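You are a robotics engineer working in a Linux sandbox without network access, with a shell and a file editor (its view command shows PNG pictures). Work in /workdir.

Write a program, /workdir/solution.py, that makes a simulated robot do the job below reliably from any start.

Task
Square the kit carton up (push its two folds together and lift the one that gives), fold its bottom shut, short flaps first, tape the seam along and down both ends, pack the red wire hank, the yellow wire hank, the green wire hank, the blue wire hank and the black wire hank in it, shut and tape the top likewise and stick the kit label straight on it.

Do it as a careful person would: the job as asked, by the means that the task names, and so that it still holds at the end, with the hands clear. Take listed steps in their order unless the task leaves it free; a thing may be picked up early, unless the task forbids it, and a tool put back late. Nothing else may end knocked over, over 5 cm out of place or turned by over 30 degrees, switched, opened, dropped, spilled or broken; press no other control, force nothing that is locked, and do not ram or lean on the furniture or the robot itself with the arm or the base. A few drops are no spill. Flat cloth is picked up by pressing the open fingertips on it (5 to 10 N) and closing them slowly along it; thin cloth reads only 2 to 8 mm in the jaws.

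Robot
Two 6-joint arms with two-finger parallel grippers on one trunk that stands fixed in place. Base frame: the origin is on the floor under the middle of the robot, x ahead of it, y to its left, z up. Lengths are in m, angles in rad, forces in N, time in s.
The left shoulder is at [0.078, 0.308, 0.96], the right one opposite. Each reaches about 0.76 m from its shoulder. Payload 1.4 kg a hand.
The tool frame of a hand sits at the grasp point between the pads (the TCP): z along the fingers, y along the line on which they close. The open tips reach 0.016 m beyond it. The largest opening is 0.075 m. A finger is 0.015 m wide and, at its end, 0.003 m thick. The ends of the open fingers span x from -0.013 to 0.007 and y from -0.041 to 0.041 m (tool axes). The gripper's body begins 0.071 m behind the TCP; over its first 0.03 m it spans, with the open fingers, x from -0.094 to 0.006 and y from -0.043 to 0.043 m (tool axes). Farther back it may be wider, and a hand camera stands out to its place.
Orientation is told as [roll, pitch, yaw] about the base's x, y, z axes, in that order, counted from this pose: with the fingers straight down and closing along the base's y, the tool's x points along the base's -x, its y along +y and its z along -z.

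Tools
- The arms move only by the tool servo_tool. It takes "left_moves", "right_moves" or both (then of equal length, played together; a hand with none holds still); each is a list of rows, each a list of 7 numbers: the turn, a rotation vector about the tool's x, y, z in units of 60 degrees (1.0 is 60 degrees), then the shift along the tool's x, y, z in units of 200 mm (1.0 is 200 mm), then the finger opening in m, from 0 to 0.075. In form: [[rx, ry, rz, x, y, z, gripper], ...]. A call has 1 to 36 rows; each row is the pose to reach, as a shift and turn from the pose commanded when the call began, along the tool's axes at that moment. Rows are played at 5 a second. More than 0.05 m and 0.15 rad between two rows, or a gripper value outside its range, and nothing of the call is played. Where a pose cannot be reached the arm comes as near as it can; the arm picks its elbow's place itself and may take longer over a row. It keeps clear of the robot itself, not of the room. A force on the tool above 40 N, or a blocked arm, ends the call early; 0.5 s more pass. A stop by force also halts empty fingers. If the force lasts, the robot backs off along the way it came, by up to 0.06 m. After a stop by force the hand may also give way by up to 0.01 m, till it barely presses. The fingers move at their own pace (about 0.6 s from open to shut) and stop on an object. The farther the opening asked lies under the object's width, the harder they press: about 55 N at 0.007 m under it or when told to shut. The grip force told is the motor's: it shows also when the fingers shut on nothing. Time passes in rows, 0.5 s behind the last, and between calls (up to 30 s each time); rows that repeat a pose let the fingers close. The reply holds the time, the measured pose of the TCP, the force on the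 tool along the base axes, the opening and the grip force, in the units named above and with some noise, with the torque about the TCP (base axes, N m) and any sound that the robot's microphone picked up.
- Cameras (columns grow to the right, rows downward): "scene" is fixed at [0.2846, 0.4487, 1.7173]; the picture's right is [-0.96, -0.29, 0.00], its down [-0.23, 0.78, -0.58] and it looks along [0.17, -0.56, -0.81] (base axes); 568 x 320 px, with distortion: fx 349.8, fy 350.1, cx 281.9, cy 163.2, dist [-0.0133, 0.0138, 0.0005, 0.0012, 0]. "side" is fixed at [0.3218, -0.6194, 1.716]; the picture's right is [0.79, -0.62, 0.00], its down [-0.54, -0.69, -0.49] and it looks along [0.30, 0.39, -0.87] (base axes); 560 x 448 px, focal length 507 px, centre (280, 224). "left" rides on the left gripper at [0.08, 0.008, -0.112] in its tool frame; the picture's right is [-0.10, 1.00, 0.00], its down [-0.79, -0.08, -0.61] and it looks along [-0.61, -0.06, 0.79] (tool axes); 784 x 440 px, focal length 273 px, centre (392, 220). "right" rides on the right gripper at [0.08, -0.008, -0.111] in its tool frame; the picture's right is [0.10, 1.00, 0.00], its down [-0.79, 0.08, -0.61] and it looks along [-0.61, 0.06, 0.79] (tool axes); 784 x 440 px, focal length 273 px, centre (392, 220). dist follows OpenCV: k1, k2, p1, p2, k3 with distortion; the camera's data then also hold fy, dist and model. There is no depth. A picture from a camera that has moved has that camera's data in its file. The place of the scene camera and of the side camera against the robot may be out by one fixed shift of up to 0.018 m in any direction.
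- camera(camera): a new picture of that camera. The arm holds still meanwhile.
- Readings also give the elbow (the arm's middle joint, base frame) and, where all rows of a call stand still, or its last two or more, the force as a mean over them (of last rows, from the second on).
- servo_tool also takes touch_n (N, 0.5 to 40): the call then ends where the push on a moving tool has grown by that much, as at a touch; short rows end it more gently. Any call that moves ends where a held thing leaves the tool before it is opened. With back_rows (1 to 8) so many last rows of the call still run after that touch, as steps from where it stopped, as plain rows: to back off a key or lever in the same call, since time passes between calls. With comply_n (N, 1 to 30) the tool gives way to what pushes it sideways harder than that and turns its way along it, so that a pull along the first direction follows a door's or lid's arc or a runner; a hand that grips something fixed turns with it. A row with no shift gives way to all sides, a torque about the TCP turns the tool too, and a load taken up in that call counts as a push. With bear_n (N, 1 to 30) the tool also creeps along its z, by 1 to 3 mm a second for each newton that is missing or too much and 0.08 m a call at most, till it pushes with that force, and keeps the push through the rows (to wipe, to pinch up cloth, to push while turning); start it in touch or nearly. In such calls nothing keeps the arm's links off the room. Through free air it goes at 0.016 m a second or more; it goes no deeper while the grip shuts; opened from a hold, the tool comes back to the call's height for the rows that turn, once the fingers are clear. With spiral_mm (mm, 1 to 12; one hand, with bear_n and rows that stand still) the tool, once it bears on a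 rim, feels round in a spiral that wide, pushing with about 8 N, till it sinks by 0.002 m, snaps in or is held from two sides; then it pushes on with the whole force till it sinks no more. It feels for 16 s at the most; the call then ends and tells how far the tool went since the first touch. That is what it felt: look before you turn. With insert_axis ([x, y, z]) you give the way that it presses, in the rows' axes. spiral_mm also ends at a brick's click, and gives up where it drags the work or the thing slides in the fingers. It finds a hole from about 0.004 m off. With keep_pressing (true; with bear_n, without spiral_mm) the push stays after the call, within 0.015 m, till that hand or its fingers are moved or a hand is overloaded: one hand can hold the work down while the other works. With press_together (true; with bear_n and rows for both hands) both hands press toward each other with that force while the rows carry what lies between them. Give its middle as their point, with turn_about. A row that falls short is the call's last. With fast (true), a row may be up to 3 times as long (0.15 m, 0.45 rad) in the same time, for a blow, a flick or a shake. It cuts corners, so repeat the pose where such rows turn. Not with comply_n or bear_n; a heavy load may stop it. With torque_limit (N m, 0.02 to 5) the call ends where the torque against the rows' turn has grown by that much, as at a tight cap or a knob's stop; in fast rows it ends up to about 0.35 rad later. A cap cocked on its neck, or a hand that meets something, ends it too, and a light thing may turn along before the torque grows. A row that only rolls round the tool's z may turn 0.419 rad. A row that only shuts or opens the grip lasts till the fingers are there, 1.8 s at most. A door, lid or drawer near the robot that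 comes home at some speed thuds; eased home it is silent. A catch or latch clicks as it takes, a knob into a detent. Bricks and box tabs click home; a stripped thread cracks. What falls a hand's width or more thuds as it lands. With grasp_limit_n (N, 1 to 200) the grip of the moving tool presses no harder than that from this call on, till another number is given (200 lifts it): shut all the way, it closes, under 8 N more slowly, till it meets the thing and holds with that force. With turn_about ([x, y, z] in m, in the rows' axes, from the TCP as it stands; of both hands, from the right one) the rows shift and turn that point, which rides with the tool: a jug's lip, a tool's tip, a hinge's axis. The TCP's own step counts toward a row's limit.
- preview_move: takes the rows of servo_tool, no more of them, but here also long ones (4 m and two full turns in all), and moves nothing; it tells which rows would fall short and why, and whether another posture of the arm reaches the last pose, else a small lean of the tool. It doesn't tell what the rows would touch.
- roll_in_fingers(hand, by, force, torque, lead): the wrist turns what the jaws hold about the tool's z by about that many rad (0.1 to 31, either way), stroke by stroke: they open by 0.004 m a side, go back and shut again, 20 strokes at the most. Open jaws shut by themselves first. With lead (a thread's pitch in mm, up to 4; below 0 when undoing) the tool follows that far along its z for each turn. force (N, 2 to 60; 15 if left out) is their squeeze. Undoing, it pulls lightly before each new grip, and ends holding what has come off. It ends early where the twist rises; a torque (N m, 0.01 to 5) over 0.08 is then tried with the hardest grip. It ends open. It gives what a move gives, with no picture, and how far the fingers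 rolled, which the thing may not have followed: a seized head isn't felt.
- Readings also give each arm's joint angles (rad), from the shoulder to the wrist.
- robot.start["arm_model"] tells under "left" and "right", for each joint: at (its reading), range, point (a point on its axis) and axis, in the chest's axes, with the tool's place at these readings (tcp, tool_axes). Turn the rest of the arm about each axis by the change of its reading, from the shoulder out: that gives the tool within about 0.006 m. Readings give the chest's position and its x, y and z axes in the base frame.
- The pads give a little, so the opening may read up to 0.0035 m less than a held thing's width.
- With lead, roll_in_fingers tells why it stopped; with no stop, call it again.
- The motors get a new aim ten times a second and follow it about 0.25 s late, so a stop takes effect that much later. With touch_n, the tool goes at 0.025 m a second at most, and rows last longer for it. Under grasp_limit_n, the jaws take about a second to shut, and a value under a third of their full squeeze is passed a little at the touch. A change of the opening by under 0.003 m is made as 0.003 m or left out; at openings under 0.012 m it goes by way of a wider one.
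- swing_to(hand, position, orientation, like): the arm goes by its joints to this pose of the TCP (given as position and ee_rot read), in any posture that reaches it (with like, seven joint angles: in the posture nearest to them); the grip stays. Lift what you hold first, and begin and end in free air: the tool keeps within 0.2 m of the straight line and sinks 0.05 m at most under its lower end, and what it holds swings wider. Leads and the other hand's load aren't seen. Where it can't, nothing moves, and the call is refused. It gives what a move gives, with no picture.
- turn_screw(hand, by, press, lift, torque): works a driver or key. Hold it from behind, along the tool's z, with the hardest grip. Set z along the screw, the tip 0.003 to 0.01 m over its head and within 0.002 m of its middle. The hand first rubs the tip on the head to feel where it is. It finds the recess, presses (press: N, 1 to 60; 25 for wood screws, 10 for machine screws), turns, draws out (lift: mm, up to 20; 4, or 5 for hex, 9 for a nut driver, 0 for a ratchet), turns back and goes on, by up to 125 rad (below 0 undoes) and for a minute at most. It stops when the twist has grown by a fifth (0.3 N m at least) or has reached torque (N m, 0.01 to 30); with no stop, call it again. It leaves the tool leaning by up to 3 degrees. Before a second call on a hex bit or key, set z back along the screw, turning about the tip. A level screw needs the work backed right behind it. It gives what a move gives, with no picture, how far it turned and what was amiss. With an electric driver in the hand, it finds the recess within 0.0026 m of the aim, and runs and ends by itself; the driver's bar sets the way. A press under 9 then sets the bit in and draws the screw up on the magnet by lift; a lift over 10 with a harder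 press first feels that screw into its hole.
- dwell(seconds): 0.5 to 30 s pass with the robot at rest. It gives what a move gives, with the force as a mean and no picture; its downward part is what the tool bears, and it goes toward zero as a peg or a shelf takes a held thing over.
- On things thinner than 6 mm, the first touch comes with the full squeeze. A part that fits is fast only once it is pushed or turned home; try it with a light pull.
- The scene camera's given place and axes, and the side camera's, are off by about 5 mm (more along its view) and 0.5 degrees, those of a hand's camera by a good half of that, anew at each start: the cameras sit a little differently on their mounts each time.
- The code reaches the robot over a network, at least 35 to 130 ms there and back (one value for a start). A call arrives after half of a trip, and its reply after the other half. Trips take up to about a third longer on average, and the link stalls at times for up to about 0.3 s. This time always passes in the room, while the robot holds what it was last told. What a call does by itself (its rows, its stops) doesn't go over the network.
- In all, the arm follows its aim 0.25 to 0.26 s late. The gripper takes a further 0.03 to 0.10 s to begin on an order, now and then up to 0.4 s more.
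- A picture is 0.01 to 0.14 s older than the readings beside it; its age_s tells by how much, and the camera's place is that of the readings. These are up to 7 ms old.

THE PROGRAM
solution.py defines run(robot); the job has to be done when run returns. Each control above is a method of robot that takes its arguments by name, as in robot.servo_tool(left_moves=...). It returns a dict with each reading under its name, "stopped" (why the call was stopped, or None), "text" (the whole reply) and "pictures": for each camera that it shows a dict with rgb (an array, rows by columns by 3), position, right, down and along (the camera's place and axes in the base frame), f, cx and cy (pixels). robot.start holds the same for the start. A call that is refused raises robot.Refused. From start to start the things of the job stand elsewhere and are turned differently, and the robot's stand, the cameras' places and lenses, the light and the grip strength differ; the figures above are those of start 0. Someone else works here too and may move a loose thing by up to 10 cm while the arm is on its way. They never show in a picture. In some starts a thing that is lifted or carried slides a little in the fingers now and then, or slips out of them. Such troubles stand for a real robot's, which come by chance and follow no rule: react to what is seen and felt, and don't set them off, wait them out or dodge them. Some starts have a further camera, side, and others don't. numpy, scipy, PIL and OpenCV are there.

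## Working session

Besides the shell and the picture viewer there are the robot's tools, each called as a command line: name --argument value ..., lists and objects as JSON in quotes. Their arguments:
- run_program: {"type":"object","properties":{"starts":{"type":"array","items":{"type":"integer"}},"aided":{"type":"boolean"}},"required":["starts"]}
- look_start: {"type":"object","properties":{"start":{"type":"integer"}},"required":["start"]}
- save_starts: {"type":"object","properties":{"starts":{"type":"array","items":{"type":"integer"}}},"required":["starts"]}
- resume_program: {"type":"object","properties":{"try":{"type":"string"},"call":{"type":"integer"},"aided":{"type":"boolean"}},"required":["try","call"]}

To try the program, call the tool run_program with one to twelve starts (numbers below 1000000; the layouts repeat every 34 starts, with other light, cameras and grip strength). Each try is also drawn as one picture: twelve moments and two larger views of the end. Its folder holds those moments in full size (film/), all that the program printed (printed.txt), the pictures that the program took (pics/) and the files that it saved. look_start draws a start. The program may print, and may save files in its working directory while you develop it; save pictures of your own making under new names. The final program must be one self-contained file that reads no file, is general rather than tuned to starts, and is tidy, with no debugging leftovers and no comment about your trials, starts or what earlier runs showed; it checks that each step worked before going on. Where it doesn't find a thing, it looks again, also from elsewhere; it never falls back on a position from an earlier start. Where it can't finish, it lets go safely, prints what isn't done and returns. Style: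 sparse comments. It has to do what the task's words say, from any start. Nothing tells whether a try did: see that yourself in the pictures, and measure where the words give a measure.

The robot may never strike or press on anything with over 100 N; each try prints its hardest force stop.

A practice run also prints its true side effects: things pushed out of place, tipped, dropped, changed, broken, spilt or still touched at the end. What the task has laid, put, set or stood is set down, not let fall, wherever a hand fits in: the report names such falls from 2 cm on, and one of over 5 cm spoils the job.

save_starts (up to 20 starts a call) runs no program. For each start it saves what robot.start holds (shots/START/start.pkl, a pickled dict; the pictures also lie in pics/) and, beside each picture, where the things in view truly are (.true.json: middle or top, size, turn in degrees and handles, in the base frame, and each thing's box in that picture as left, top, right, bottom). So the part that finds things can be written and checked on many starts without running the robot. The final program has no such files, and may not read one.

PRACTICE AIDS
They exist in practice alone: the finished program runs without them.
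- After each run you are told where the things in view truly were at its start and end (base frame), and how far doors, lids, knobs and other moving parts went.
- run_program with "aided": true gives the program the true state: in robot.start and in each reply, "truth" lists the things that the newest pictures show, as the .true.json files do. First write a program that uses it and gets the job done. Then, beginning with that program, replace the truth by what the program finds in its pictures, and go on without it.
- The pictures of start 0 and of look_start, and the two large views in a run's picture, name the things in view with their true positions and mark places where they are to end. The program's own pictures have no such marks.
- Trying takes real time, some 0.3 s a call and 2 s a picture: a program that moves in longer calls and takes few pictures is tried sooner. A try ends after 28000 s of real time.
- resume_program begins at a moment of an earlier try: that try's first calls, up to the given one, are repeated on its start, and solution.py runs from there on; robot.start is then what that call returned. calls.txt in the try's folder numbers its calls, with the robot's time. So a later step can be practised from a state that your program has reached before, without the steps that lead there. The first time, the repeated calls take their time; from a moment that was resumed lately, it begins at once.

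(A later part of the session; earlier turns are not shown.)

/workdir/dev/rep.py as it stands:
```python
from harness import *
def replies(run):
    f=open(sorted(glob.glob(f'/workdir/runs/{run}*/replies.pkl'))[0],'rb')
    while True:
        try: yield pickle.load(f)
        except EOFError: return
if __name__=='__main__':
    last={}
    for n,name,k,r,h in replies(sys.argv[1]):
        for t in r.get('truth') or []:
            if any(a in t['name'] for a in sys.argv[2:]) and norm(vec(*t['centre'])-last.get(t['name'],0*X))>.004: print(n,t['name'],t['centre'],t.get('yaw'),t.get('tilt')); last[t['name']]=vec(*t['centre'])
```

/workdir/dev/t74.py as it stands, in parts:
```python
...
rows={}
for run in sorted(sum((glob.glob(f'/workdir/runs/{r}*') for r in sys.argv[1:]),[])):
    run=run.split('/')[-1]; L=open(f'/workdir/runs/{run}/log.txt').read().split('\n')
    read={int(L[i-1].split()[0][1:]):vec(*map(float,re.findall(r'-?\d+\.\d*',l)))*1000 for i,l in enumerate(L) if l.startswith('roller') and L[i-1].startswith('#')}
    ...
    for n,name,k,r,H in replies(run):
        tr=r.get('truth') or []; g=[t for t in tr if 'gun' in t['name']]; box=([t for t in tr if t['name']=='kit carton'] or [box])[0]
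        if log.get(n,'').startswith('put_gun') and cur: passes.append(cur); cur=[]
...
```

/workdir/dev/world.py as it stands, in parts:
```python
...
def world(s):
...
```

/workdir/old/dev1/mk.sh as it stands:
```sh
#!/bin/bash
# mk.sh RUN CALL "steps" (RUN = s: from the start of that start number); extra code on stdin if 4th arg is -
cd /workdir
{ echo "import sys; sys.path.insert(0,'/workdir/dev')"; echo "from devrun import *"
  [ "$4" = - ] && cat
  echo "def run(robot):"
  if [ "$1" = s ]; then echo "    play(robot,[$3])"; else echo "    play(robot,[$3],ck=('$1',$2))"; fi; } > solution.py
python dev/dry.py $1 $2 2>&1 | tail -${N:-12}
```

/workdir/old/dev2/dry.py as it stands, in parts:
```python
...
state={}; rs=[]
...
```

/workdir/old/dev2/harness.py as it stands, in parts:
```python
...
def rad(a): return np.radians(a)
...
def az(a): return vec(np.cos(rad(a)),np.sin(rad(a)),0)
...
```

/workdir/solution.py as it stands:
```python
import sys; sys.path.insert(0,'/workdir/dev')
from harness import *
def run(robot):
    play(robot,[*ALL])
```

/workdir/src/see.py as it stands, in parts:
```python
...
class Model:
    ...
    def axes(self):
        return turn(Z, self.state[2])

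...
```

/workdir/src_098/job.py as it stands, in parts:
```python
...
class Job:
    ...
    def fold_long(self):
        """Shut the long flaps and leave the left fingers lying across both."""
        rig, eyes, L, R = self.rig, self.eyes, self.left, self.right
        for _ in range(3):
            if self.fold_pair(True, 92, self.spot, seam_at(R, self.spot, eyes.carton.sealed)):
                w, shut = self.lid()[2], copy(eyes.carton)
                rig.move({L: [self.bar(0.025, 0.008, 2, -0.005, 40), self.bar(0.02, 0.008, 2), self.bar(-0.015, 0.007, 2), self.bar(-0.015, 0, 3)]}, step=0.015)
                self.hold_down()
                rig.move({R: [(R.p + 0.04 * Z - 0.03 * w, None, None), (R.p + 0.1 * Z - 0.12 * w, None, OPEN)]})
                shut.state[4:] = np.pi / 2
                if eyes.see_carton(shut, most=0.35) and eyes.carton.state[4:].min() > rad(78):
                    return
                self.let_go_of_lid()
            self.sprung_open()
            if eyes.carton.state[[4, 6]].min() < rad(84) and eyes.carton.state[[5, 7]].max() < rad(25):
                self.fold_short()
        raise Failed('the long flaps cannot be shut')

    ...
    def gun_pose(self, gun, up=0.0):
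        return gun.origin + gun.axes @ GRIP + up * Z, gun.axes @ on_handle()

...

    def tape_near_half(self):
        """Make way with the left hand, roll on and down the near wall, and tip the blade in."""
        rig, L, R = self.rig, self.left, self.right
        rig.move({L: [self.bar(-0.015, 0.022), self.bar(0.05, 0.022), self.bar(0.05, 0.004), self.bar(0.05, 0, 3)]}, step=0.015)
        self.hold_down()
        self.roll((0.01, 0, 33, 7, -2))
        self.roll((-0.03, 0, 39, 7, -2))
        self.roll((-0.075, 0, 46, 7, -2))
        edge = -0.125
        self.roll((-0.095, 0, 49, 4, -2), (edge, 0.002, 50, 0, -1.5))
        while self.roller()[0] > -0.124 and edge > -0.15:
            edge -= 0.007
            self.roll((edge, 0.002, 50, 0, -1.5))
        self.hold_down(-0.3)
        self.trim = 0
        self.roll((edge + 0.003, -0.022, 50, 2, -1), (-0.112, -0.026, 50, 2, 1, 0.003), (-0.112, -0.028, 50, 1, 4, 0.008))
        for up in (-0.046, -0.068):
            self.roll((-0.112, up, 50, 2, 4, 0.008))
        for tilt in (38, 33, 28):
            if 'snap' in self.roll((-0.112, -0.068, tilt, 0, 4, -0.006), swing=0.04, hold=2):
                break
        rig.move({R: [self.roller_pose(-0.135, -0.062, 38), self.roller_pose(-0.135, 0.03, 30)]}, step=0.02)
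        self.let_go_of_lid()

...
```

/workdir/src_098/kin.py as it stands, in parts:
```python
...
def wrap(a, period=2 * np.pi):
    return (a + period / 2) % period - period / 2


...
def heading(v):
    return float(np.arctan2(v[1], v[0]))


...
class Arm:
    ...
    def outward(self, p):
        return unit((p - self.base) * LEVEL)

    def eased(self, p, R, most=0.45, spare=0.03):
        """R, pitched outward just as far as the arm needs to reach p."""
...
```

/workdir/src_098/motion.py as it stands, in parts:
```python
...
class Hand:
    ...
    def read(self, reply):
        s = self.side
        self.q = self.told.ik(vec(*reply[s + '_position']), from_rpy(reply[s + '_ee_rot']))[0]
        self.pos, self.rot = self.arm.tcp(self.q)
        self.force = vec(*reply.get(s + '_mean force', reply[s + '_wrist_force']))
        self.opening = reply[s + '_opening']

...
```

```bash
cd /workdir/dev; cat > t75.py <<'E'
from rep import *
# near wall: lead of the command over the reading along the seam, and reckoned force
for run in sorted(sum((glob.glob(f'/workdir/runs/{r}*') for r in sys.argv[1:]),[])):
    run=run.split('/')[-1]; L=open(f'/workdir/runs/{run}/log.txt').read().split('\n')
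    ends=[i for i,l in enumerate(L) if 'let_go_of_lid' in l and 'tape_near_half' in L[i-1]]
    rs={r[0]:r for r in replies(run)}
    for i in ends:
        n=int(L[i].split()[0][1:]); tail=[l for l in L[i:i+25] if l.startswith('tail')]; o=''
        box=[t for k in range(n-20,n+1) if k in rs for t in rs[k][3].get('truth') or [] if t['name']=='kit carton']
        if not box: continue
        a=rad(box[-1]['yaw']); s=az(a)*np.sign(np.cos(a))
        for k in range(n-7,n-1):
            r=rs[k]
            if 'right_moves' not in r[2]: b0=[t for t in r[3].get('truth') or [] if t['name']=='kit carton']; continue
            h=r[4]['right']; b=[t for t in r[3].get('truth') or [] if t['name']=='kit carton']
            o+=f" | e{(h['p']-h['pos'])@s*1000:3.0f} F{-h['force']@s:3.0f} {'%3.0f'%(vec(*b[0]['centre'])@s*1000) if b else ''} {''.join(w[0] for w in re.findall('rip|snap',str(r[3].get('heard','')))):2}"
        print(run[1:].replace('_start','.'),'U' if box[-1]['centre'][2]<.82 else 'I',tail[0][5:10] if tail else '',o)
E
python t75.py 098 097
```

```text
97.44 I 0.291  | e  5 F -3 506 r  | e -1 F  1 506    | e -2 F  1 506 r  | e -1 F  0 506    | e  2 F  9 506 s 
98.69 I 0.024  | e  7 F -5 474 r  | e -3 F  4 474    | e -4 F -1 474    | e -4 F -3 474    | e -0 F 10 474 s 
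98.69 I 0.018  | e  7 F -3 456 r  | e  0 F  6 456    | e -1 F  1 456    | e -1 F  1 456    | e  5 F 10 456 s 
98.69 I 0.028  | e  5 F -5 291    | e-14 F -2 291    | e-20 F -5 291    | e-25 F -6 291    | e-24 F  5 291 s 
98.69 I 0.009  | e-15 F -3 296    | e-17 F -6 296    | e-23 F -5 296    | e-24 F  5 296    | e-25 F  2 296 s 
98.70 I 0.215  | e  7 F -3 455 r  | e -1 F  3 455    | e -2 F  1 455 r  | e -2 F -1 455    | e  3 F  9 455 s 
98.71 I 0.332  | e  8 F -4 463 r  | e -1 F  4 463    | e -0 F  1 463 r  | e -1 F  1 463    | e  2 F  9 463 s 
98.71 U 0.308  | e  4 F -4 403 r  | e  2 F  6 403 r  | e  3 F  5 403 sr | e  3 F  4 403 r  | e -2 F  7 415 s 
98.72 I 0.345  | e  6 F -2 462 r  | e -3 F  5 462 r  | e -4 F -1 462    | e -4 F -2 462    | e  1 F  9 462 s 
98.72 U 0.249  | e  6 F -3 433    | e -0 F  1 433    | e -1 F  5 433 r  | e -0 F  6 433    | e  3 F  9 433 s 
98.73 I 0.299  | e  4 F -3 442 r  | e -1 F  4 442 r  | e -2 F  3 442    | e -1 F -0 442    | e  3 F  8 443 s 
98.74 I 0.361  | e  7 F -3 444 r  | e -1 F  5 444    | e -1 F  2 444 r  | e -2 F  3 444    | e  2 F 10 444 s 
98.74 U 0.310  | e  4 F -3 409 r  | e -0 F  3 409 r  | e -1 F  5 409 r  | e  1 F  6 409 sr | e  4 F 10 412 s 
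98.75 I 0.361  | e  6 F -4 462 r  | e -2 F  3 462 r  | e -3 F  4 462    | e -3 F -1 462    | e  1 F  9 462 s 
98.75 U 0.240  | e  4 F -3 413 r  | e  0 F  2 413 r  | e  1 F  4 415 r  | e  1 F  5 415    | e -2 F  6 423 srs
98.76 I 0.251  | e  6 F -5 490 r  | e -4 F  4 490    | e -3 F -1 490 r  | e -2 F  1 490    | e  1 F  9 490 s 
98.76 U 0.216  | e  4 F -5 415 r  | e  1 F  1 415 r  | e  2 F  5 415 r  | e  3 F  5 415 sr | e -3 F  6 426 s 
98.77 I 0.207  | e  6 F -3 459    | e -4 F  5 459    | e -5 F  1 459 r  | e -4 F -0 459    | e  1 F  9 459 s 
98.77 U 0.217  | e  4 F -5 438    | e -2 F -0 438    | e -2 F  4 438 r  | e -1 F  6 438    | e  3 F  9 439 s 
98.78 I 0.012  | e  9 F -1 506    | e -1 F  3 507    | e -1 F  2 507    | e -2 F  0 507    | e  2 F  9 507 s 
98.78 I 0.136  | e  7 F -3 500    | e -0 F  4 500    | e -3 F  5 500 r  | e -3 F -1 500    | e  1 F  8 500 s 
98.78 I 0.198  | e  7 F -3 468 r  | e  3 F  5 468 r  | e  2 F  4 468 r  | e  4 F  2 468    | e  1 F  7 473 s 
98.78 U 0.262  | e  4 F -3 479    | e -1 F  2 479 r  | e  1 F  5 479    | e  1 F  5 479    | e  5 F  9 480 srs
```

```bash
cd /workdir/dev; cat > t76.py <<'E'
from dry import *
for s in range(34):
    J=world(s); R=J.right; g=J.eyes.gun; p,rot=J.gun_pose(g); e=R.arm.eased(p,rot); m=R.arm.ik(p,rot)[1]
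    print(f'{s}: ({g.state[0]:.2f},{g.state[1]:.2f}) h{np.degrees(wrap(g.state[2])):.0f} out{np.degrees(heading(R.arm.outward(p))):.0f} m{m*100:.0f}'+(f' EASE lean{np.degrees(np.arcsin(e[:,2]@g.axes[:,0])):.0f} roll{np.degrees(np.arcsin(e[2,1])):.0f}' if m<.03 else ''),end='; ')
E
python t76.py
```

```text
0: (0.61,-0.52) h37 out-31 m-2 EASE lean41 roll-2; 1: (0.51,-0.43) h10 out-25 m85; 2: (0.59,-0.48) h-8 out-25 m109; 3: (0.65,-0.61) h1 out-34 m25; 4: (0.59,-0.59) h20 out-37 m20; 5: (0.48,-0.50) h28 out-37 m84; 6: (0.64,-0.67) h-5 out-39 m14; 7: (0.59,-0.50) h1 out-28 m117; 8: (0.57,-0.55) h1 out-33 m110; 9: (0.51,-0.44) h7 out-26 m83; 10: (0.50,-0.48) h6 out-32 m90; 11: (0.42,-0.54) h23 out-47 m73; 12: (0.51,-0.50) h32 out-36 m78; 13: (0.58,-0.65) h8 out-43 m24; 14: (0.60,-0.59) h1 out-36 m70; 15: (0.44,-0.54) h10 out-44 m93; 16: (0.66,-0.61) h-13 out-32 m47; 17: (0.59,-0.59) h15 out-38 m37; 18: (0.58,-0.61) h-3 out-39 m77; 19: (0.63,-0.58) h-6 out-32 m69; 20: (0.50,-0.50) h11 out-35 m99; 21: (0.60,-0.45) h1 out-22 m114; 22: (0.57,-0.48) h31 out-30 m68; 23: (0.49,-0.60) h-7 out-43 m109; 24: (0.60,-0.50) h12 out-29 m87; 25: (0.55,-0.43) h-9 out-20 m81; 26: (0.47,-0.62) h28 out-49 m28; 27: (0.56,-0.56) h-2 out-35 m112; 28: (0.61,-0.53) h18 out-31 m47; 29: (0.51,-0.52) h4 out-35 m105; 30: (0.46,-0.53) h28 out-42 m73; 31: (0.49,-0.48) h25 out-34 m90; 32: (0.56,-0.66) h9 out-44 m27; 33: (0.50,-0.54) h-6 out-37 m92; 
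```

```bash
cd /workdir; wc -l src/*.py; ls dev | head -100; cat dev/mk.sh
```

```text
 1033 src/job.py
  163 src/kin.py
  193 src/motion.py
  611 src/see.py
 2000 total
__pycache__
crop.py
dd.sh
dry.py
ed.py
geo.py
gunerr.py
harness.py
lay.py
lg.sh
mk.sh
off.py
ortho.py
rep.py
sheet.py
show.sh
sum.py
t15.py
t16.py
t17.py
t18.py
t19.py
t20.py
t21.py
t22.py
t23.py
t24.py
t25.py
t26.py
t27.py
t28.py
t29.py
t30.py
t31.py
t32.py
t33.py
t34.py
t35.py
t36.py
t40.py
t41.py
t42.py
t43.py
t44.py
t45.py
t46.py
t47.py
t48.py
t50.py
t51.py
t52.py
t53.py
t54.py
t55.py
t56.py
t57.py
t58.py
t59.py
t60.py
t61.py
t62.py
t63.py
t64.py
t65.py
t66.py
t67.py
t68.py
t69.py
t70.py
t71.py
t72.py
t73.py
t74.py
t75.py
t76.py
vis.py
world.py
#!/bin/bash
# mk.sh RUN CALL "steps" [-]  (RUN = s: from the start); extra code on stdin if the last arg is -
cd /workdir
{ echo "import sys; sys.path.insert(0,'/workdir/dev')"; echo "from harness import *"
  [ "${@: -1}" = - ] && cat
  echo "def run(robot):"
  if [ "$1" = s ]; then echo "    play(robot,[$2])"; else echo "    play(robot,[$3],ck=('$1',$2))"; fi; } > solution.py
python -c "import solution" && python -m pyflakes src/job.py 2>/dev/null | grep -v "import \*\|may be undefined"; true
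```

```bash
cd /workdir; sed -n 1,520p src/job.py
```

```text
from contextlib import suppress
from itertools import product
from see import *

TIP = vec(-0.003, 0, 0.016)
SAFE, THINNEST = 0.96, 0.012
ROLLER, GRIP = vec(0.105, -0.062, 0.028), vec(-0.095, -0.026, 0.026)
SLOTS = (-0.027, 0.038, 0.035), (-0.027, -0.038, 0.035), (0.03, 0.038, 0.035), (0.03, -0.038, 0.035), (0, 0.02, 0.052)
SURVEY = {'left': [(-0.5, 0.5, 1.1, 1.3, 0.1, -0.7), (0, 0.4, 1.6, 1.3, 0.7, 0.3), (-0.8, -0.2, 2.1, 0.5, -0.3, 0.8),
                   (-0.3, 0.6, 1.2, 1.2, 0.4, 1.5), (-0.8, 0.1, 1.8, 1.2, -0.4, 1.7)],
          'right': [(0.3, 0.6, 1.2, 1.3, -0.1, 0.2), (0.4, 0.1, 1.9, 1.1, 0.2, 1), (-0.4, -0.1, 2, 1.4, -0.8, 1.9),
                    (0.2, 0.5, 1.6, 1.2, -0.9, -0.1), (0.5, 0, 1.9, 0.4, 0.4, -1.1)]}


def tip(p, R, g=None, push=None, finger=0):
    """Waypoint with the fingertips' middle at p, or the tip of the finger on that side of the tool's y."""
    return p - R @ (TIP + finger * (g or 0) / 2 * Y), R, g, push


def tip_of(hand, finger=0):
    return hand.pos + hand.rot @ (TIP + finger * hand.opening / 2 * Y)


def hand_points(g):
    """Points on the fingers, the gripper's body and the camera, in tool axes."""
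    fingers = [(x, side * (g / 2 + 0.003 + 0.028 * k), 0.016 - 0.08 * k) for k in np.linspace(0, 1, 7) for side in (-1, 1)
               for x in np.linspace(0.006, -0.012 - 0.07 * k, 3)]
    body = [(x, y, z) for x in (-0.094, -0.044, 0.006) for y in (-0.043, 0, 0.043) for z in (-0.071, -0.1, -0.19)]
    camera = [(x, y, z) for x, z in ((0.035, -0.115), (0.065, -0.113), (0.097, -0.099), (0.112, -0.118)) for y in (-0.025, 0.025)]
    return np.array(fingers + body + camera)


def room(p, R, g, blocks):
    """How far the hand keeps from these blocks."""
    return clearance(p + hand_points(g) @ R.T, blocks).min()


def facing(toward, lean):
    """The hand leaning that way, its fingers closing across it."""
    return tool_axes(leaning(toward, lean), x=-toward)


def on_handle(lean=40):
    """The hand's axes in those of the tape gun."""
    return tool_axes(leaning(X, lean), y=Y)


def flat_at(middle, angle):
    return Carton('lying', middle, angle, walls=2, give=(0.5, 0.1, 0.1))


def at_wall(hand, middle, ahead, gap=0.0, squeeze=0.0):
    """Waypoint with the fingertips at the box's long wall on the hand's side."""
    inward = -hand.sign * cross(Z, ahead)
    return tip(middle - (WIDE / 2 + 0.004 + gap) * inward, tool_axes(leaning(inward, 44) + 0.35 * ahead, x=-ahead), 0, squeeze * inward)


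def at_folds(flat, g):
    """The left fingertips behind the low fold and the right ones, open by g, behind the raised one."""
    c, u, v = flat.origin, *flat.axes.T[:2]
    stop = tool_axes(leaning(u, 23) + 0.2 * v, y=-u) @ turn(Z, -0.1)
    ram = tool_axes(leaning(-u, 25) + 0.2 * v, y=-u) @ turn(Z, 0.1)
    return (c - 0.186 * u, stop, 0), (c + (0.186 + g / 2) * u + 0.003 * Z, ram, g)


def sheet(half, angle=0.0, count=11):
    """Points all over a level rectangle."""
    steps = np.linspace(-1, 1, count)
    return np.array([(a * half[0], b * half[1], 0) for a in steps for b in steps]) @ turn(Z, -angle)


def short_of(value, wanted):
    return np.maximum(wanted - value, 0)


def range_from(hand, p):
    return np.linalg.norm((p - hand.arm.base)[..., :2], axis=-1)


def seam_at(hand, p, upright):
    """The seam's direction along which that hand can work the gun at p."""
    return turn(Z, -rad(15 if upright else 24)) @ hand.arm.outward(p)


class Job:
    def __init__(self, rig):
        self.rig, self.eyes = rig, Eyes(rig)
        self.left, self.right = self.hands = rig.hands
        self.opening_place = self.bench = self.berth = self.spot = None
        self.gun_rest = self.gun_hand = self.to_roller = self.hold = None
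        self.gun_fell, self.trim = False, 0

    def home(self, hand):
        return vec(0.3, 0.3 * hand.sign, 1.0), DOWN, None

    def gaze(self, hand, p, distance=0.27):
        """Waypoint from which the hand's camera has p in plain view."""
        for lean in (35, 25, 15, 5, -5, -15):
            R = facing(hand.arm.outward(p), lean)
            if room(p - distance * R[:, 2], R, 0, TRUNK) > 0.025:
                break
        return p - distance * R[:, 2], R, 0

    def fly(self, goals, height=SAFE):
        """Rise to that height, then go to the goals."""
        self.rig.travel({h: [(at_height(h.p, max(h.p[2], height)), None, None), goal] for h, goal in goals.items()})

    def over(self, hand, p, R, g, height):
        self.fly({hand: (at_height(p, height), R, g)}, height)

    def overlook(self, p, distance):
        self.fly({h: self.gaze(h, at_height(p, TABLE + 0.08) + 0.07 * h.sign * Y, distance) for h in self.hands})

    def locate(self, *shapes, turns=(0,)):
        """Fit the carton in the first of these shapes. If that fails, seek it from farther off and return False."""
        shapes = shapes or [self.eyes.carton]
        if self.eyes.see_carton(shapes[0], turns):
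            return True
        for p, distance in ((shapes[0].origin, 0.3), (self.bench, 0.34)):
            self.overlook(p, distance)
            if self.eyes.find_carton(shapes):
                return False
        raise Failed('the carton is not to be seen as it should be')

    def confirm(self, goals, height=SAFE, tol=0.02):
        """Go to the goals and look: True if the carton is where it was thought to be."""
        before = self.eyes.carton
        self.fly(goals, height)
        at_once = self.locate()
        if before.gap(self.eyes.carton) > tol:
            return False
        if not at_once:
            self.fly(goals, height)
        return True

    def survey(self):
        rig, eyes = self.rig, self.eyes
        shots = [(name, picture, 0) for name, picture in rig.robot.start['pictures'].items()]
        for aside in (0, 0.15, -0.15):
            for k in range(5):
                rig.travel({h: [(*h.arm.tcp(SURVEY[h.side][k] + aside * np.eye(6)[0]), 0)] for h in self.hands}, hold=2)
                shots += [eyes.shoot(side) for side in SIDES]
            rig.travel({h: [self.home(h)] for h in self.hands})
            if eyes.survey(shots + [eyes.shoot(name) for name in eyes.fixed]):
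                return
            shots = []
        raise Failed('carton, tape gun and label are not all to be seen')

    def best_place(self, wish, outline, limits=lambda p: 0):
        """The place p near wish where outline(p) keeps clear of gun, feeder and leaflet, and the limits are least passed."""
        places = GRID[::2, ::2][near(wish, 0.18)[::2, ::2]] + TABLE * Z
        free = clearance(np.array([outline(p) for p in places]), self.eyes.fixtures()).min(1)
        lacks = short_of(free, 0.015) + limits(places)
        return places[np.argmin(np.linalg.norm((places - wish)[:, :2], axis=1) + 8 * lacks)]

    def plan(self):
        """Choose where to open the carton, to stand it up (bench), to fill it (berth) and to tape it (spot)."""
        front, L, R = max(self.eyes.front, 0.23), self.left, self.right
        hands = np.vstack([p + (hand_points(g) - TIP) @ rot.T for p, rot, g in at_folds(flat_at(0 * X, -np.pi / 2), 0.011)]) - TABLE * Z
        flat = np.vstack([sheet((0.115, 0.17)), hands[hands[:, 2] < 0.1], sheet((0.115, 0.03)) + 0.22 * Y + 0.06 * Z])
        self.opening_place = self.best_place(vec(0.45, -0.23, 0), lambda p: p + flat,
                                             lambda p: short_of(p[:, 0], front + 0.09) + short_of(p[:, 1], -0.28))
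        box = np.array([r * az(a * np.pi / 16) for a in range(32) for r in (0.05, 0.125)])
        self.bench = self.best_place(vec(0.4, -0.13, 0), lambda p: p + box, lambda p: short_of(p[:, 0], front + 0.1))
        self.berth = self.best_place(vec(0.41, -0.1, 0), lambda p: p + box,
                                     lambda p: short_of(p[:, 0], front + 0.1) + short_of(0.55, range_from(L, p)) / 4)
        taped = np.vstack([sheet((0.11, 0.08)), sheet((0.04, 0.03)) + 0.135 * X])
        self.spot = self.best_place(vec(0.46, -0.14, 0), lambda p: p + taped @ turn(Z, -heading(seam_at(R, p, True))), lambda p: (
            short_of(p[:, 0], front + 0.1) + short_of(p[:, 0], 0.45) / 3 + short_of(-0.07, p[:, 1]) + 0.8 * np.abs(range_from(R, p) - 0.442)))
        print('plan', self.opening_place, self.bench, self.berth, self.spot)

    def work_area(self):
        flat = self.eyes.carton
        turning = wrap(-np.pi / 2 - flat.state[2])
        swept = [block(flat.origin + k * (self.opening_place - flat.origin), SAFE, az(flat.state[2] + k * turning), (0.175, 0.12))
                 for k in np.linspace(0, 1, 6)]
        return swept + [block(self.opening_place + 0.02 * Y, SAFE, X, (0.125, 0.19))] + [
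            block(p, SAFE, radius=0.125) for p in (self.bench, self.berth, self.spot)]

    def hank_grip(self, hand, p, blocks):
        """The hand's pose across a hank at p that keeps clearest of the blocks; None if out of reach."""
        options = []
        for lean, angle in product((-24, -12, 0, 12, 24, 36, 44), rad(np.arange(-105, 106, 15))):
            toward = turn(Z, angle) @ hand.arm.outward(p)
            at, R = tip(at_height(p, TABLE + 0.005 + 0.00013 * abs(lean)) + 0.0001 * lean * toward, facing(toward, lean))[:2]
            if min(hand.arm.ik(at + up * Z, R)[1] for up in (0, 0.08)) > 0.04:
                free = min(room(at, R, OPEN, blocks), 2 * room(at, R, OPEN, TRUNK) - 0.02, 0.025)
                options.append((free - 0.003 * abs(angle) - 0.0002 * abs(lean) - 0.003 * (lean < 0), at, R))
        return max(options, key=lambda o: o[0])[1:] if options else None

    def find_hank(self, colour, hand):
        """Look for it from where the hand is; then from elsewhere, which gives False."""
        eyes = self.eyes
        if eyes.see_hank(colour, [hand.side]):
            return True
        for left, right in (((0.45, 0.25), (0.5, -0.1)), ((0.6, 0.1), (0.6, -0.25)), ((0.35, 0.05), (0.4, -0.35))):
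            if eyes.see_hank(colour, eyes.fix):
                return False
            self.fly({h: self.gaze(h, at_height(p, TABLE), 0.32) for h, p in zip(self.hands, (left, right))})
        if eyes.see_hank(colour, eyes.fix):
            return False
        raise Failed(f'the {colour} hank is not to be seen')

    def draw_in(self, hand, colour, height):
        """Drag a hank that lies too far off for a grip nearer under a fingertip."""
        p, out = at_height(self.eyes.hanks[colour], TABLE + 0.024), hand.arm.outward(self.eyes.hanks[colour])
        R = tool_axes(leaning(out, 54), x=hand.sign * cross(Z, out))
        self.over(hand, *tip(p - 0.06 * out, R, 0)[:3], height)
        self.land({hand: (p + 0.01 * out, R, 0)})
        self.rig.move({hand: [tip(p - back * out - 0.006 * Z, R, 0, -2 * Z) for back in (-0.006, 0.08)]}, step=0.01)
        self.rig.go(hand, hand.p + 0.06 * Z)
        self.fly({hand: self.gaze(hand, p - 0.05 * out, 0.22)}, height)
        self.find_hank(colour, hand)

    def take_hank(self, colour, height):
        """Grip it, with the left hand if that reaches it; gives the hand."""
        rig, eyes, (L, R) = self.rig, self.eyes, self.hands
        end = []
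        for _ in range(10):
            seen = eyes.hanks[colour]
            hand, other = (L, R) if range_from(L, seen) < max(0.62, range_from(R, seen)) else (R, L)
            if other.p[2] < height or norm((other.p - seen) * LEVEL) < 0.3 and other.p[1] * other.sign < 0.17:
                self.fly({other: self.home(other)}, height)
            grip = self.hank_grip(hand, seen, eyes.blocks(colour) + end)
            if not grip:
                self.draw_in(hand, colour, height)
                continue
            p, rot = grip
            self.over(hand, p, rot, OPEN, height)
            rig.go(hand, p + 0.07 * Z)
            rig.settle(hand)
            if not self.find_hank(colour, hand) or norm(eyes.hanks[colour] - seen) > 0.02:
                continue
            print('hank moved', eyes.hanks[colour] - seen)
            p = p + (eyes.hanks[colour] - seen) * LEVEL
            if not end:
                end = eyes.views[hand.side].wire_end(colour, eyes.hanks[colour])
                print('end', end, room(p, rot, OPEN, end))
                if room(p, rot, OPEN, end) < 0.016:
                    continue
            rig.go(hand, p + 0.03 * Z, step=0.02)
            rig.settle(hand)
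            rig.go(hand, p, step=0.012)
            rig.go(hand, g=0, hold=3)
            if hand.opening > THINNEST:
                rig.go(hand, p + 0.04 * Z)
                if hand.opening > THINNEST:
                    return hand
                rig.go(hand, p + 0.01 * Z)
            rig.go(hand, g=OPEN, hold=2)
            rig.go(hand, p + 0.07 * Z)
            self.find_hank(colour, hand)
            end = []
        raise Failed(f'the {colour} hank cannot be gripped')

    def parking_place(self, hand, colour, area):
        eyes, L = self.eyes, self.left
        places = GRID[::2, ::2].reshape(-1, 3) + HANK_Z * Z
        x, y = places.T[:2]
        lacks = (short_of(clearance(places, area), 0.04) + short_of(x, max(eyes.front + 0.04, 0.29)) + short_of(eyes.side - 0.04, y)
                 + short_of(0.6, range_from(hand, places)) + short_of(0.6, range_from(L, places)) + short_of(range_from(L, places), 0.25))
        crowding = short_of(clearance(places, eyes.blocks(colour)), 0.065)
        return places[np.argmin(30 * lacks + 10 * crowding + np.linalg.norm(places - eyes.hanks[colour], axis=1) + 2 * short_of(0.45, range_from(L, places)))]

    def park(self, hand, colour, area, height):
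        """Set the held hank down outside the area, near the left hand. True if it lies there."""
        rig, eyes = self.rig, self.eyes
        place = self.parking_place(hand, colour, area)
        p, R = self.hank_grip(hand, place, eyes.blocks(colour))
        if hand is self.right:
            self.fly({self.left: self.home(self.left)}, height)
        self.over(hand, p, R, None, height)
        rig.go(hand, p + 0.03 * Z)
        rig.settle(hand)
        rig.go(hand, p + 0.002 * Z, step=0.012)
        rig.go(hand, g=OPEN, hold=2)
        rig.go(hand, p + 0.07 * Z)
        eyes.hanks[colour] = place
        self.find_hank(colour, hand)
        print('parked', colour, place, eyes.hanks[colour])
        return norm(eyes.hanks[colour] - place) < 0.03

    def clear_hanks(self):
        """Lay the hanks that are in the carton's way, or far off, where the left hand has them near."""
        hanks, area = self.eyes.hanks, self.work_area()
        for colour in set(COLOURS) - set(hanks):
            self.find_hank(colour, self.left)
        for colour in sorted(COLOURS, key=lambda c: -hanks[c][1]):
            for _ in range(4):
                if clearance(hanks[colour], area) > 0.03 and range_from(self.left, hanks[colour]) < 0.62:
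                    break
                if self.park(self.take_hank(colour, 0.87), colour, area, 0.87):
                    break

    def flat_in_place(self):
        flat = self.eyes.carton
        return abs(wrap(flat.state[2] + np.pi / 2)) < rad(8) and norm(self.opening_place - flat.origin) < 0.02

    def slide_flat(self):
        """Slide the flat carton, under one or two fingertips, toward where both hands can squeeze it."""
        rig, eyes, L, R = self.rig, self.eyes, self.left, self.right
        start, angle = eyes.carton.origin, eyes.carton.state[2]
        turning = wrap(-np.pi / 2 - angle)
        hands = self.hands if range_from(L, start + 0.085 * Y) < 0.65 else [R]
        share = rad(50) / max(abs(turning), rad(50)) if len(hands) > 1 else 0
        turning *= share
        swept = {k: sheet((0.17, 0.115), angle + k * turning) for k in (0.4, 0.7, 1)}
        end = self.opening_place if share == 1 else self.best_place(
            self.opening_place, lambda p: np.vstack([start + k * (p - start) + points for k, points in swept.items()]))

        def touch(hand, k, up=0.0):
            p = start + k * (end - start) + (0.008 + up) * Z + 0.09 * (len(hands) - 1) * hand.sign * az(np.pi / 2 + (k - 0.5) * turning)
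            return p, facing(turn(Z, -hand.sign * skew[hand]) @ hand.arm.outward(p), 40), 0
        skew = {h: 0 for h in hands}
        for h in hands:
            while skew[h] < 1.2 and min(room(*tip(*touch(h, k))[:3], TRUNK) for k in (0, 0.6, 1.2)) < 0.025:
                skew[h] += 0.2
        if not self.confirm({h: tip(*touch(h, 0, 0.1)) for h in hands}, 0.9):
            return
        self.land({h: touch(h, 0) for h in hands})
        beyond = {h: 0.1 + 0.011 / max(norm(touch(h, 1)[0] - touch(h, 0)[0]), 0.01) for h in hands}
        rig.move({h: [tip(*touch(h, k), -8 * Z) for k in np.linspace(0, 1 + beyond[h], 7)] for h in hands}, step=0.012, hold=2)
        rig.move({h: [(h.p + 0.03 * Z, None, None)] for h in hands}, step=0.015)
        rig.travel({h: [self.gaze(h, end + 0.06 * h.sign * Y)] for h in hands})
        self.locate(flat_at(end, angle + turning), turns=rad([0, -25, 25]))

    def land(self, goals):
        """Lower the fingertips till they bear on what lies at about these points."""
        self.rig.move({h: [tip(p + 0.02 * Z, R, g)] for h, (p, R, g) in goals.items()})
        depth = {h: 0.002 for h in goals}
        while depth:
            self.rig.move({h: [tip(goals[h][0] - d * Z, *goals[h][1:])] for h, d in depth.items()}, step=0.004)
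            depth = {h: d + 0.005 for h, d in depth.items() if h.pos[2] - h.p[2] < 0.006 and d < 0.014}

    def square_up(self):
        gaps = [0.011, 0.014, 0.011, 0.008, 0.016, 0.005]
        for _ in range(25):
            if not self.flat_in_place():
                self.slide_flat()
            elif self.confirm(dict(zip(self.hands, [tip(p + 0.1 * Z, R, g) for p, R, g in at_folds(self.eyes.carton, gaps[0])])), 0.85, 0.007):
                if self.squeeze_open(gaps.pop(0)):
                    return
                self.locate()
                if not gaps:
                    break
        raise Failed('the carton does not open')

    def squeeze_open(self, g):
        """Push the folds together and lift the raised one. The rear finger on the table sets the height of the other."""
        rig, L, R, (u, v) = self.rig, self.left, self.right, self.eyes.carton.axes.T[:2]
        (a, stop, _), (b, ram, _) = at_folds(self.eyes.carton, g)
        steep = turn(v, rad(20)) @ stop
        self.land({L: (a, steep, 0), R: (b, ram, g)})
        fold, r0 = tip_of(L), R.pos

        def span():
            return (tip_of(R, 1) - tip_of(L)) @ u
        for _ in range(8):
            before = span()
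            fold = fold + u * ((tip_of(L) - fold) @ u + np.clip(before - 0.335, 0.006, 0.02))
            rig.move({L: [tip(fold, steep, 0, 4 * u - 3 * Z)], R: [(r0, ram, g, -4 * Z)]}, step=0.008)
            if before - span() < 0.003 and span() < 0.348:
                break
        l0, r0, corner = tip(at_height(tip_of(L), fold[2]), stop)[0], at_height(R.pos, r0[2]), tip_of(R, 1)

        def anchor(force):
            return l0, stop, 0, min(force, 18) * u - 6 * Z

        def lift(angle, force):
            return r0 + WIDE * (np.cos(rad(angle)) * u + np.sin(rad(angle)) * Z - u), ram, g, -force * u
        rig.move({L: [anchor(2), anchor(8)], R: [(r0, ram, g, -4 * Z), (r0, ram, g, -8 * u - 4 * Z)]}, swing=0.06)
        flat = span()
        for force, angle in ((15, 0), (20, 2), (21, 6), (20, 10), (14, 18), (8, 27)):
            rig.move({L: [anchor(force)], R: [lift(angle, force)]})
            print('span', flat, span())
            if span() < flat - 0.016 and angle < 3:
                break
        if angle > 20 and span() < flat - 0.011:
            rig.move({L: [anchor(2)] * 7, R: [lift(40, 4)] + [lift(a, 1) for a in (55, 70, 85, 70, 55, 42)]})
            self.break_creases(u, corner - WIDE * u, l0 + stop @ TIP, stop)
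            return True
        rig.move({L: [anchor(5), anchor(0)], R: [lift(min(angle, 5), 5), lift(0, 0)]}, step=0.015)
        rig.move({L: [(l0 - 0.008 * u + 0.01 * Z, stop, 0), (l0 - 0.015 * u + 0.1 * Z, stop, 0)],
                  R: [(r0 + 0.012 * u + 0.004 * Z, ram, g), (r0 + 0.025 * u + 0.1 * Z, ram, g)]}, step=0.015)
        return False

    def break_creases(self, u, hinge, fold, stop):
        """Lay the tube over the other way, so that it springs back to square."""
        rig, L, R = self.rig, self.left, self.right
        v = cross(Z, u)

        def cap(angle, back=0.044, up=0.0, lean=30, push=None):
            corner = at_height(hinge, TABLE + 2 * BOARD) + WIDE * (np.cos(rad(angle)) * u + np.sin(rad(angle)) * Z)
            return tip(corner - back * u + up * Z, tool_axes(leaning(-u, lean) + 0.2 * v, y=-u), 0.05, push, 1)
        stop = turn(v, -rad(14)) @ stop
        rig.move({L: [tip(fold, stop, 0, -5 * Z)], R: [(R.p + 0.03 * u, None, None), cap(40, -0.01, 0.04), cap(40, 0.006, 0.035)]})
        rig.settle(R)
        rig.move({R: [cap(28, 0.02)]}, step=0.02)
        rig.move({R: [cap(32, 0.055), cap(42, 0.058), cap(55, 0.056), cap(70, 0.052), cap(85, 0.046, push=-2 * u),
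                      cap(97, push=-2 * u - 5 * Z), cap(99, push=-13 * Z)]}, step=0.02)
        rig.move({L: [tip(fold - back * u + up * Z, stop) for back, up in ((0.02, 0.015), (0.1, 0.16), (0.2, 0.2))]})
        rig.move({R: [cap(a, lean=lean, push=-f * Z) for a, lean, f in ((110, 25, 9), (120, 15, 6), (130, 3, 3), (138, 3, 3))]}, step=0.02)
        rig.call('dwell', seconds=8)
        rig.move({R: [cap(a, lean=3, push=-3 * Z) for a in (130, 115, 100, 93)] + [cap(90, up=0.05, lean=3)]}, step=0.02)
        self.eyes.carton = Carton('lying', hinge - LONG / 2 * u, heading(u), give=(15, 3, 3))

    def stand_up(self):
        """Take the lying tube by its upper near flap and set it down on its other end."""
        rig, R = self.rig, self.right
        rig.move({R: [(R.p + 0.05 * Z, None, None)]})
        self.locate()
        for _ in range(5):
            tube = self.eyes.carton
            if tube.rest == 'inverted':
                return
            u = tube.along(-Y)
            v = cross(Z, u)

            def pitch(angle):
                return turn(u, -rad(angle)) @ tool_axes(v, x=u)
            back = -0.05 * pitch(30)[:, 2]
            for aside in (0.02, 0, -0.02, -0.04, -0.06):
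                grip = tube.origin + aside * u + WIDE / 2 * np.cos(tube.state[3]) * tube.axes[:, 0] - 0.1 * v + 0.158 * Z
                if min(room(grip + back + up * Z, pitch(angle), 0.05, TRUNK) for up, angle in ((0, 30), (0.08, 60))) > 0.012:
                    break
            if not self.confirm({R: (grip + back + 0.08 * Z, pitch(60), 0.05)}):
                continue
            rig.go(R, grip + back, pitch(30))
            rig.settle(R)
            rig.go(R, grip)
            rig.go(R, g=0, hold=4)
            top = self.bench + vec(0.07, -aside, 0.22)
            hang = turn(Z, -heading(v)) @ pitch(90)
            rig.move({R: [(grip + 0.06 * Z, pitch(45), 0), (top + vec(-0.09, 0, 0.06), hang, 0)]}, hold=2)
            rig.move({R: [(top + vec(-0.035, 0, 0.025), hang, 0), (top, hang, 0)]}, step=0.01)
            rig.go(R, g=0.04, hold=3)
            rig.go(R, top + 0.08 * Z)
            self.locate(Carton('inverted', self.bench, -np.pi / 2), tube)
        raise Failed('the carton cannot be stood up')

    def hinge_height(self):
        return TABLE + HIGH + (FLAP - 0.003 if self.eyes.carton.rest == 'inverted' else 0)

    def finger_on_flap(self, hand, c, across, half, angle, force=0.0, out=0.0, up=0.0):
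        inward = -hand.sign * across
        along = Z * np.cos(rad(angle)) + inward * np.sin(rad(angle))
        normal = inward * np.cos(rad(angle)) - Z * np.sin(rad(angle))
        ahead = cross(across, Z)
        R = tool_axes(leaning(inward, np.interp(angle, (93, 120, 153), (32, 18, 6))) + 0.28 * ahead, x=-ahead)
        p = c - (half + out) * inward + 0.054 * along - 0.005 * normal + up * Z
        if range_from(hand, p) > 0.55:
            R = hand.arm.eased(tip(p, R)[0], R, spare=0.15)
        return tip(p, R, 0, force * normal)

    def way_round(self, start, end):
        """Poses (x, y, heading) from start to end in which the box keeps clear of all else."""
        blocks, options = self.eyes.fixtures() + self.eyes.hank_blocks(), []
        for shift, share in product(sheet((0.08, 0.08), count=5), (0.5, 0, 1)):
            via = start + (end - start) * (0.5, 0.5, share) + shift
            way = np.vstack([np.linspace(start, via, 6), np.linspace(via, end, 6)[1:]])
            free = clearance(np.array([at_height(pose, TABLE) + sheet((0.1, 0.07), pose[2], 9) for pose in way]), blocks).min(1)
            lacks = (short_of(free.min(), min(0.03, free[0], free[-1])) + short_of(via[0], min(self.eyes.front + 0.1, start[0], end[0]))
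                     + short_of(0.52, range_from(self.right, via)) * (norm(shift) > 0))
            options.append((10 * lacks + norm(shift) + 0.02 * abs(share - 0.5), way[1:]))
        return min(options, key=lambda o: o[0])[1]

    def shove_box(self, place, seam):
        """Slide the box between two fingertips, as its long flaps lie too low for a grip."""
        rig, (c, ahead, _) = self.rig, self.lid()
        if not self.confirm({h: at_wall(h, c + 0.08 * Z, ahead, 0.06) for h in self.hands}):
            return
        c, ahead, _ = self.lid()
        turning = wrap(heading(seam) - heading(ahead), np.pi)
        start, end, turned = c - 0.03 * Z, at_height(place, c[2] - 0.03), turn(Z, turning) @ ahead
        rig.move({h: [at_wall(h, start, ahead, 0.02)] for h in self.hands})
        rig.settle(*self.hands)
        rig.move({h: [at_wall(h, start, ahead), at_wall(h, start, ahead, 0, 5), at_wall(h, end, turned, 0, 5)] for h in self.hands}, step=0.006, hold=2)
        rig.move({h: [at_wall(h, end, turned, 0, 1), at_wall(h, end, turned, 0.025), at_wall(h, end + 0.11 * Z, turned, 0.06)] for h in self.hands}, step=0.015)
        self.eyes.carton.state[:3] = *place[:2], self.eyes.carton.state[2] + turning
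        self.locate()

    def carry_box(self, place, seam, exactly=False):
        """Carry the open box by a long flap till it stands at that place, its seam that way."""
        rig, eyes, L, R = self.rig, self.eyes, self.left, self.right

        def on_flap(middle, along, up=0.0, g=None):
            bent = turn(along, -eyes.carton.bend(cross(eyes.carton.along(seam + az(rad(70))), Z)))
            return at_height(middle, self.hinge_height() + up) + (WIDE / 2 + 0.002) * cross(along, Z) + 0.056 * bent @ Z, bent @ facing(along, 20), g

        def as_found(*args):
            return on_flap(eyes.carton.origin, eyes.carton.along(seam + az(rad(70))), *args)
        for _ in range(7):
            way = place - eyes.carton.origin
            off = norm(way), abs(wrap(eyes.carton.state[2] - heading(seam), np.pi))
            if np.less(off, (0.014, 0.08) if exactly else (0.035, 0.28)).all():
                return
            if eyes.carton.state[[5, 7]].max() > rad(25):
                self.shove_box(place, seam)
                continue
            if not self.confirm({L: (vec(0.36, 0.15, 1.02), None, None), R: as_found(0.06, 0.05)}, self.hinge_height() + 0.11):
                continue
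            rig.move({R: [as_found(0.04), as_found()]})
            rig.go(R, g=0, hold=4)
            start = np.r_[eyes.carton.origin[:2], heading(seam) + wrap(heading(eyes.carton.along(seam + az(rad(70)))) - heading(seam))]
            poses = self.way_round(start, np.r_[(place + 0.005 * unit(way))[:2], heading(seam)])
            rig.move({R: [as_found(0.008)] + [on_flap(pose, az(pose[2]), 0.008) for pose in poses]})
            rig.settle(R)
            rig.go(R, R.p - 0.008 * Z)
            rig.go(R, g=0.04, hold=3)
            rig.go(R, R.p + 0.06 * Z)
            eyes.carton.state[:3] = *place[:2], heading(seam)
            self.locate()
        raise Failed('the box cannot be set in its place')

    def fold_pair(self, long, most, place, seam):
        """Fold two opposite flaps in, one with each hand."""
        rig, eyes = self.rig, self.eyes

        def across():
            return cross(Z, eyes.carton.along()) if long else eyes.carton.along(Y)
```

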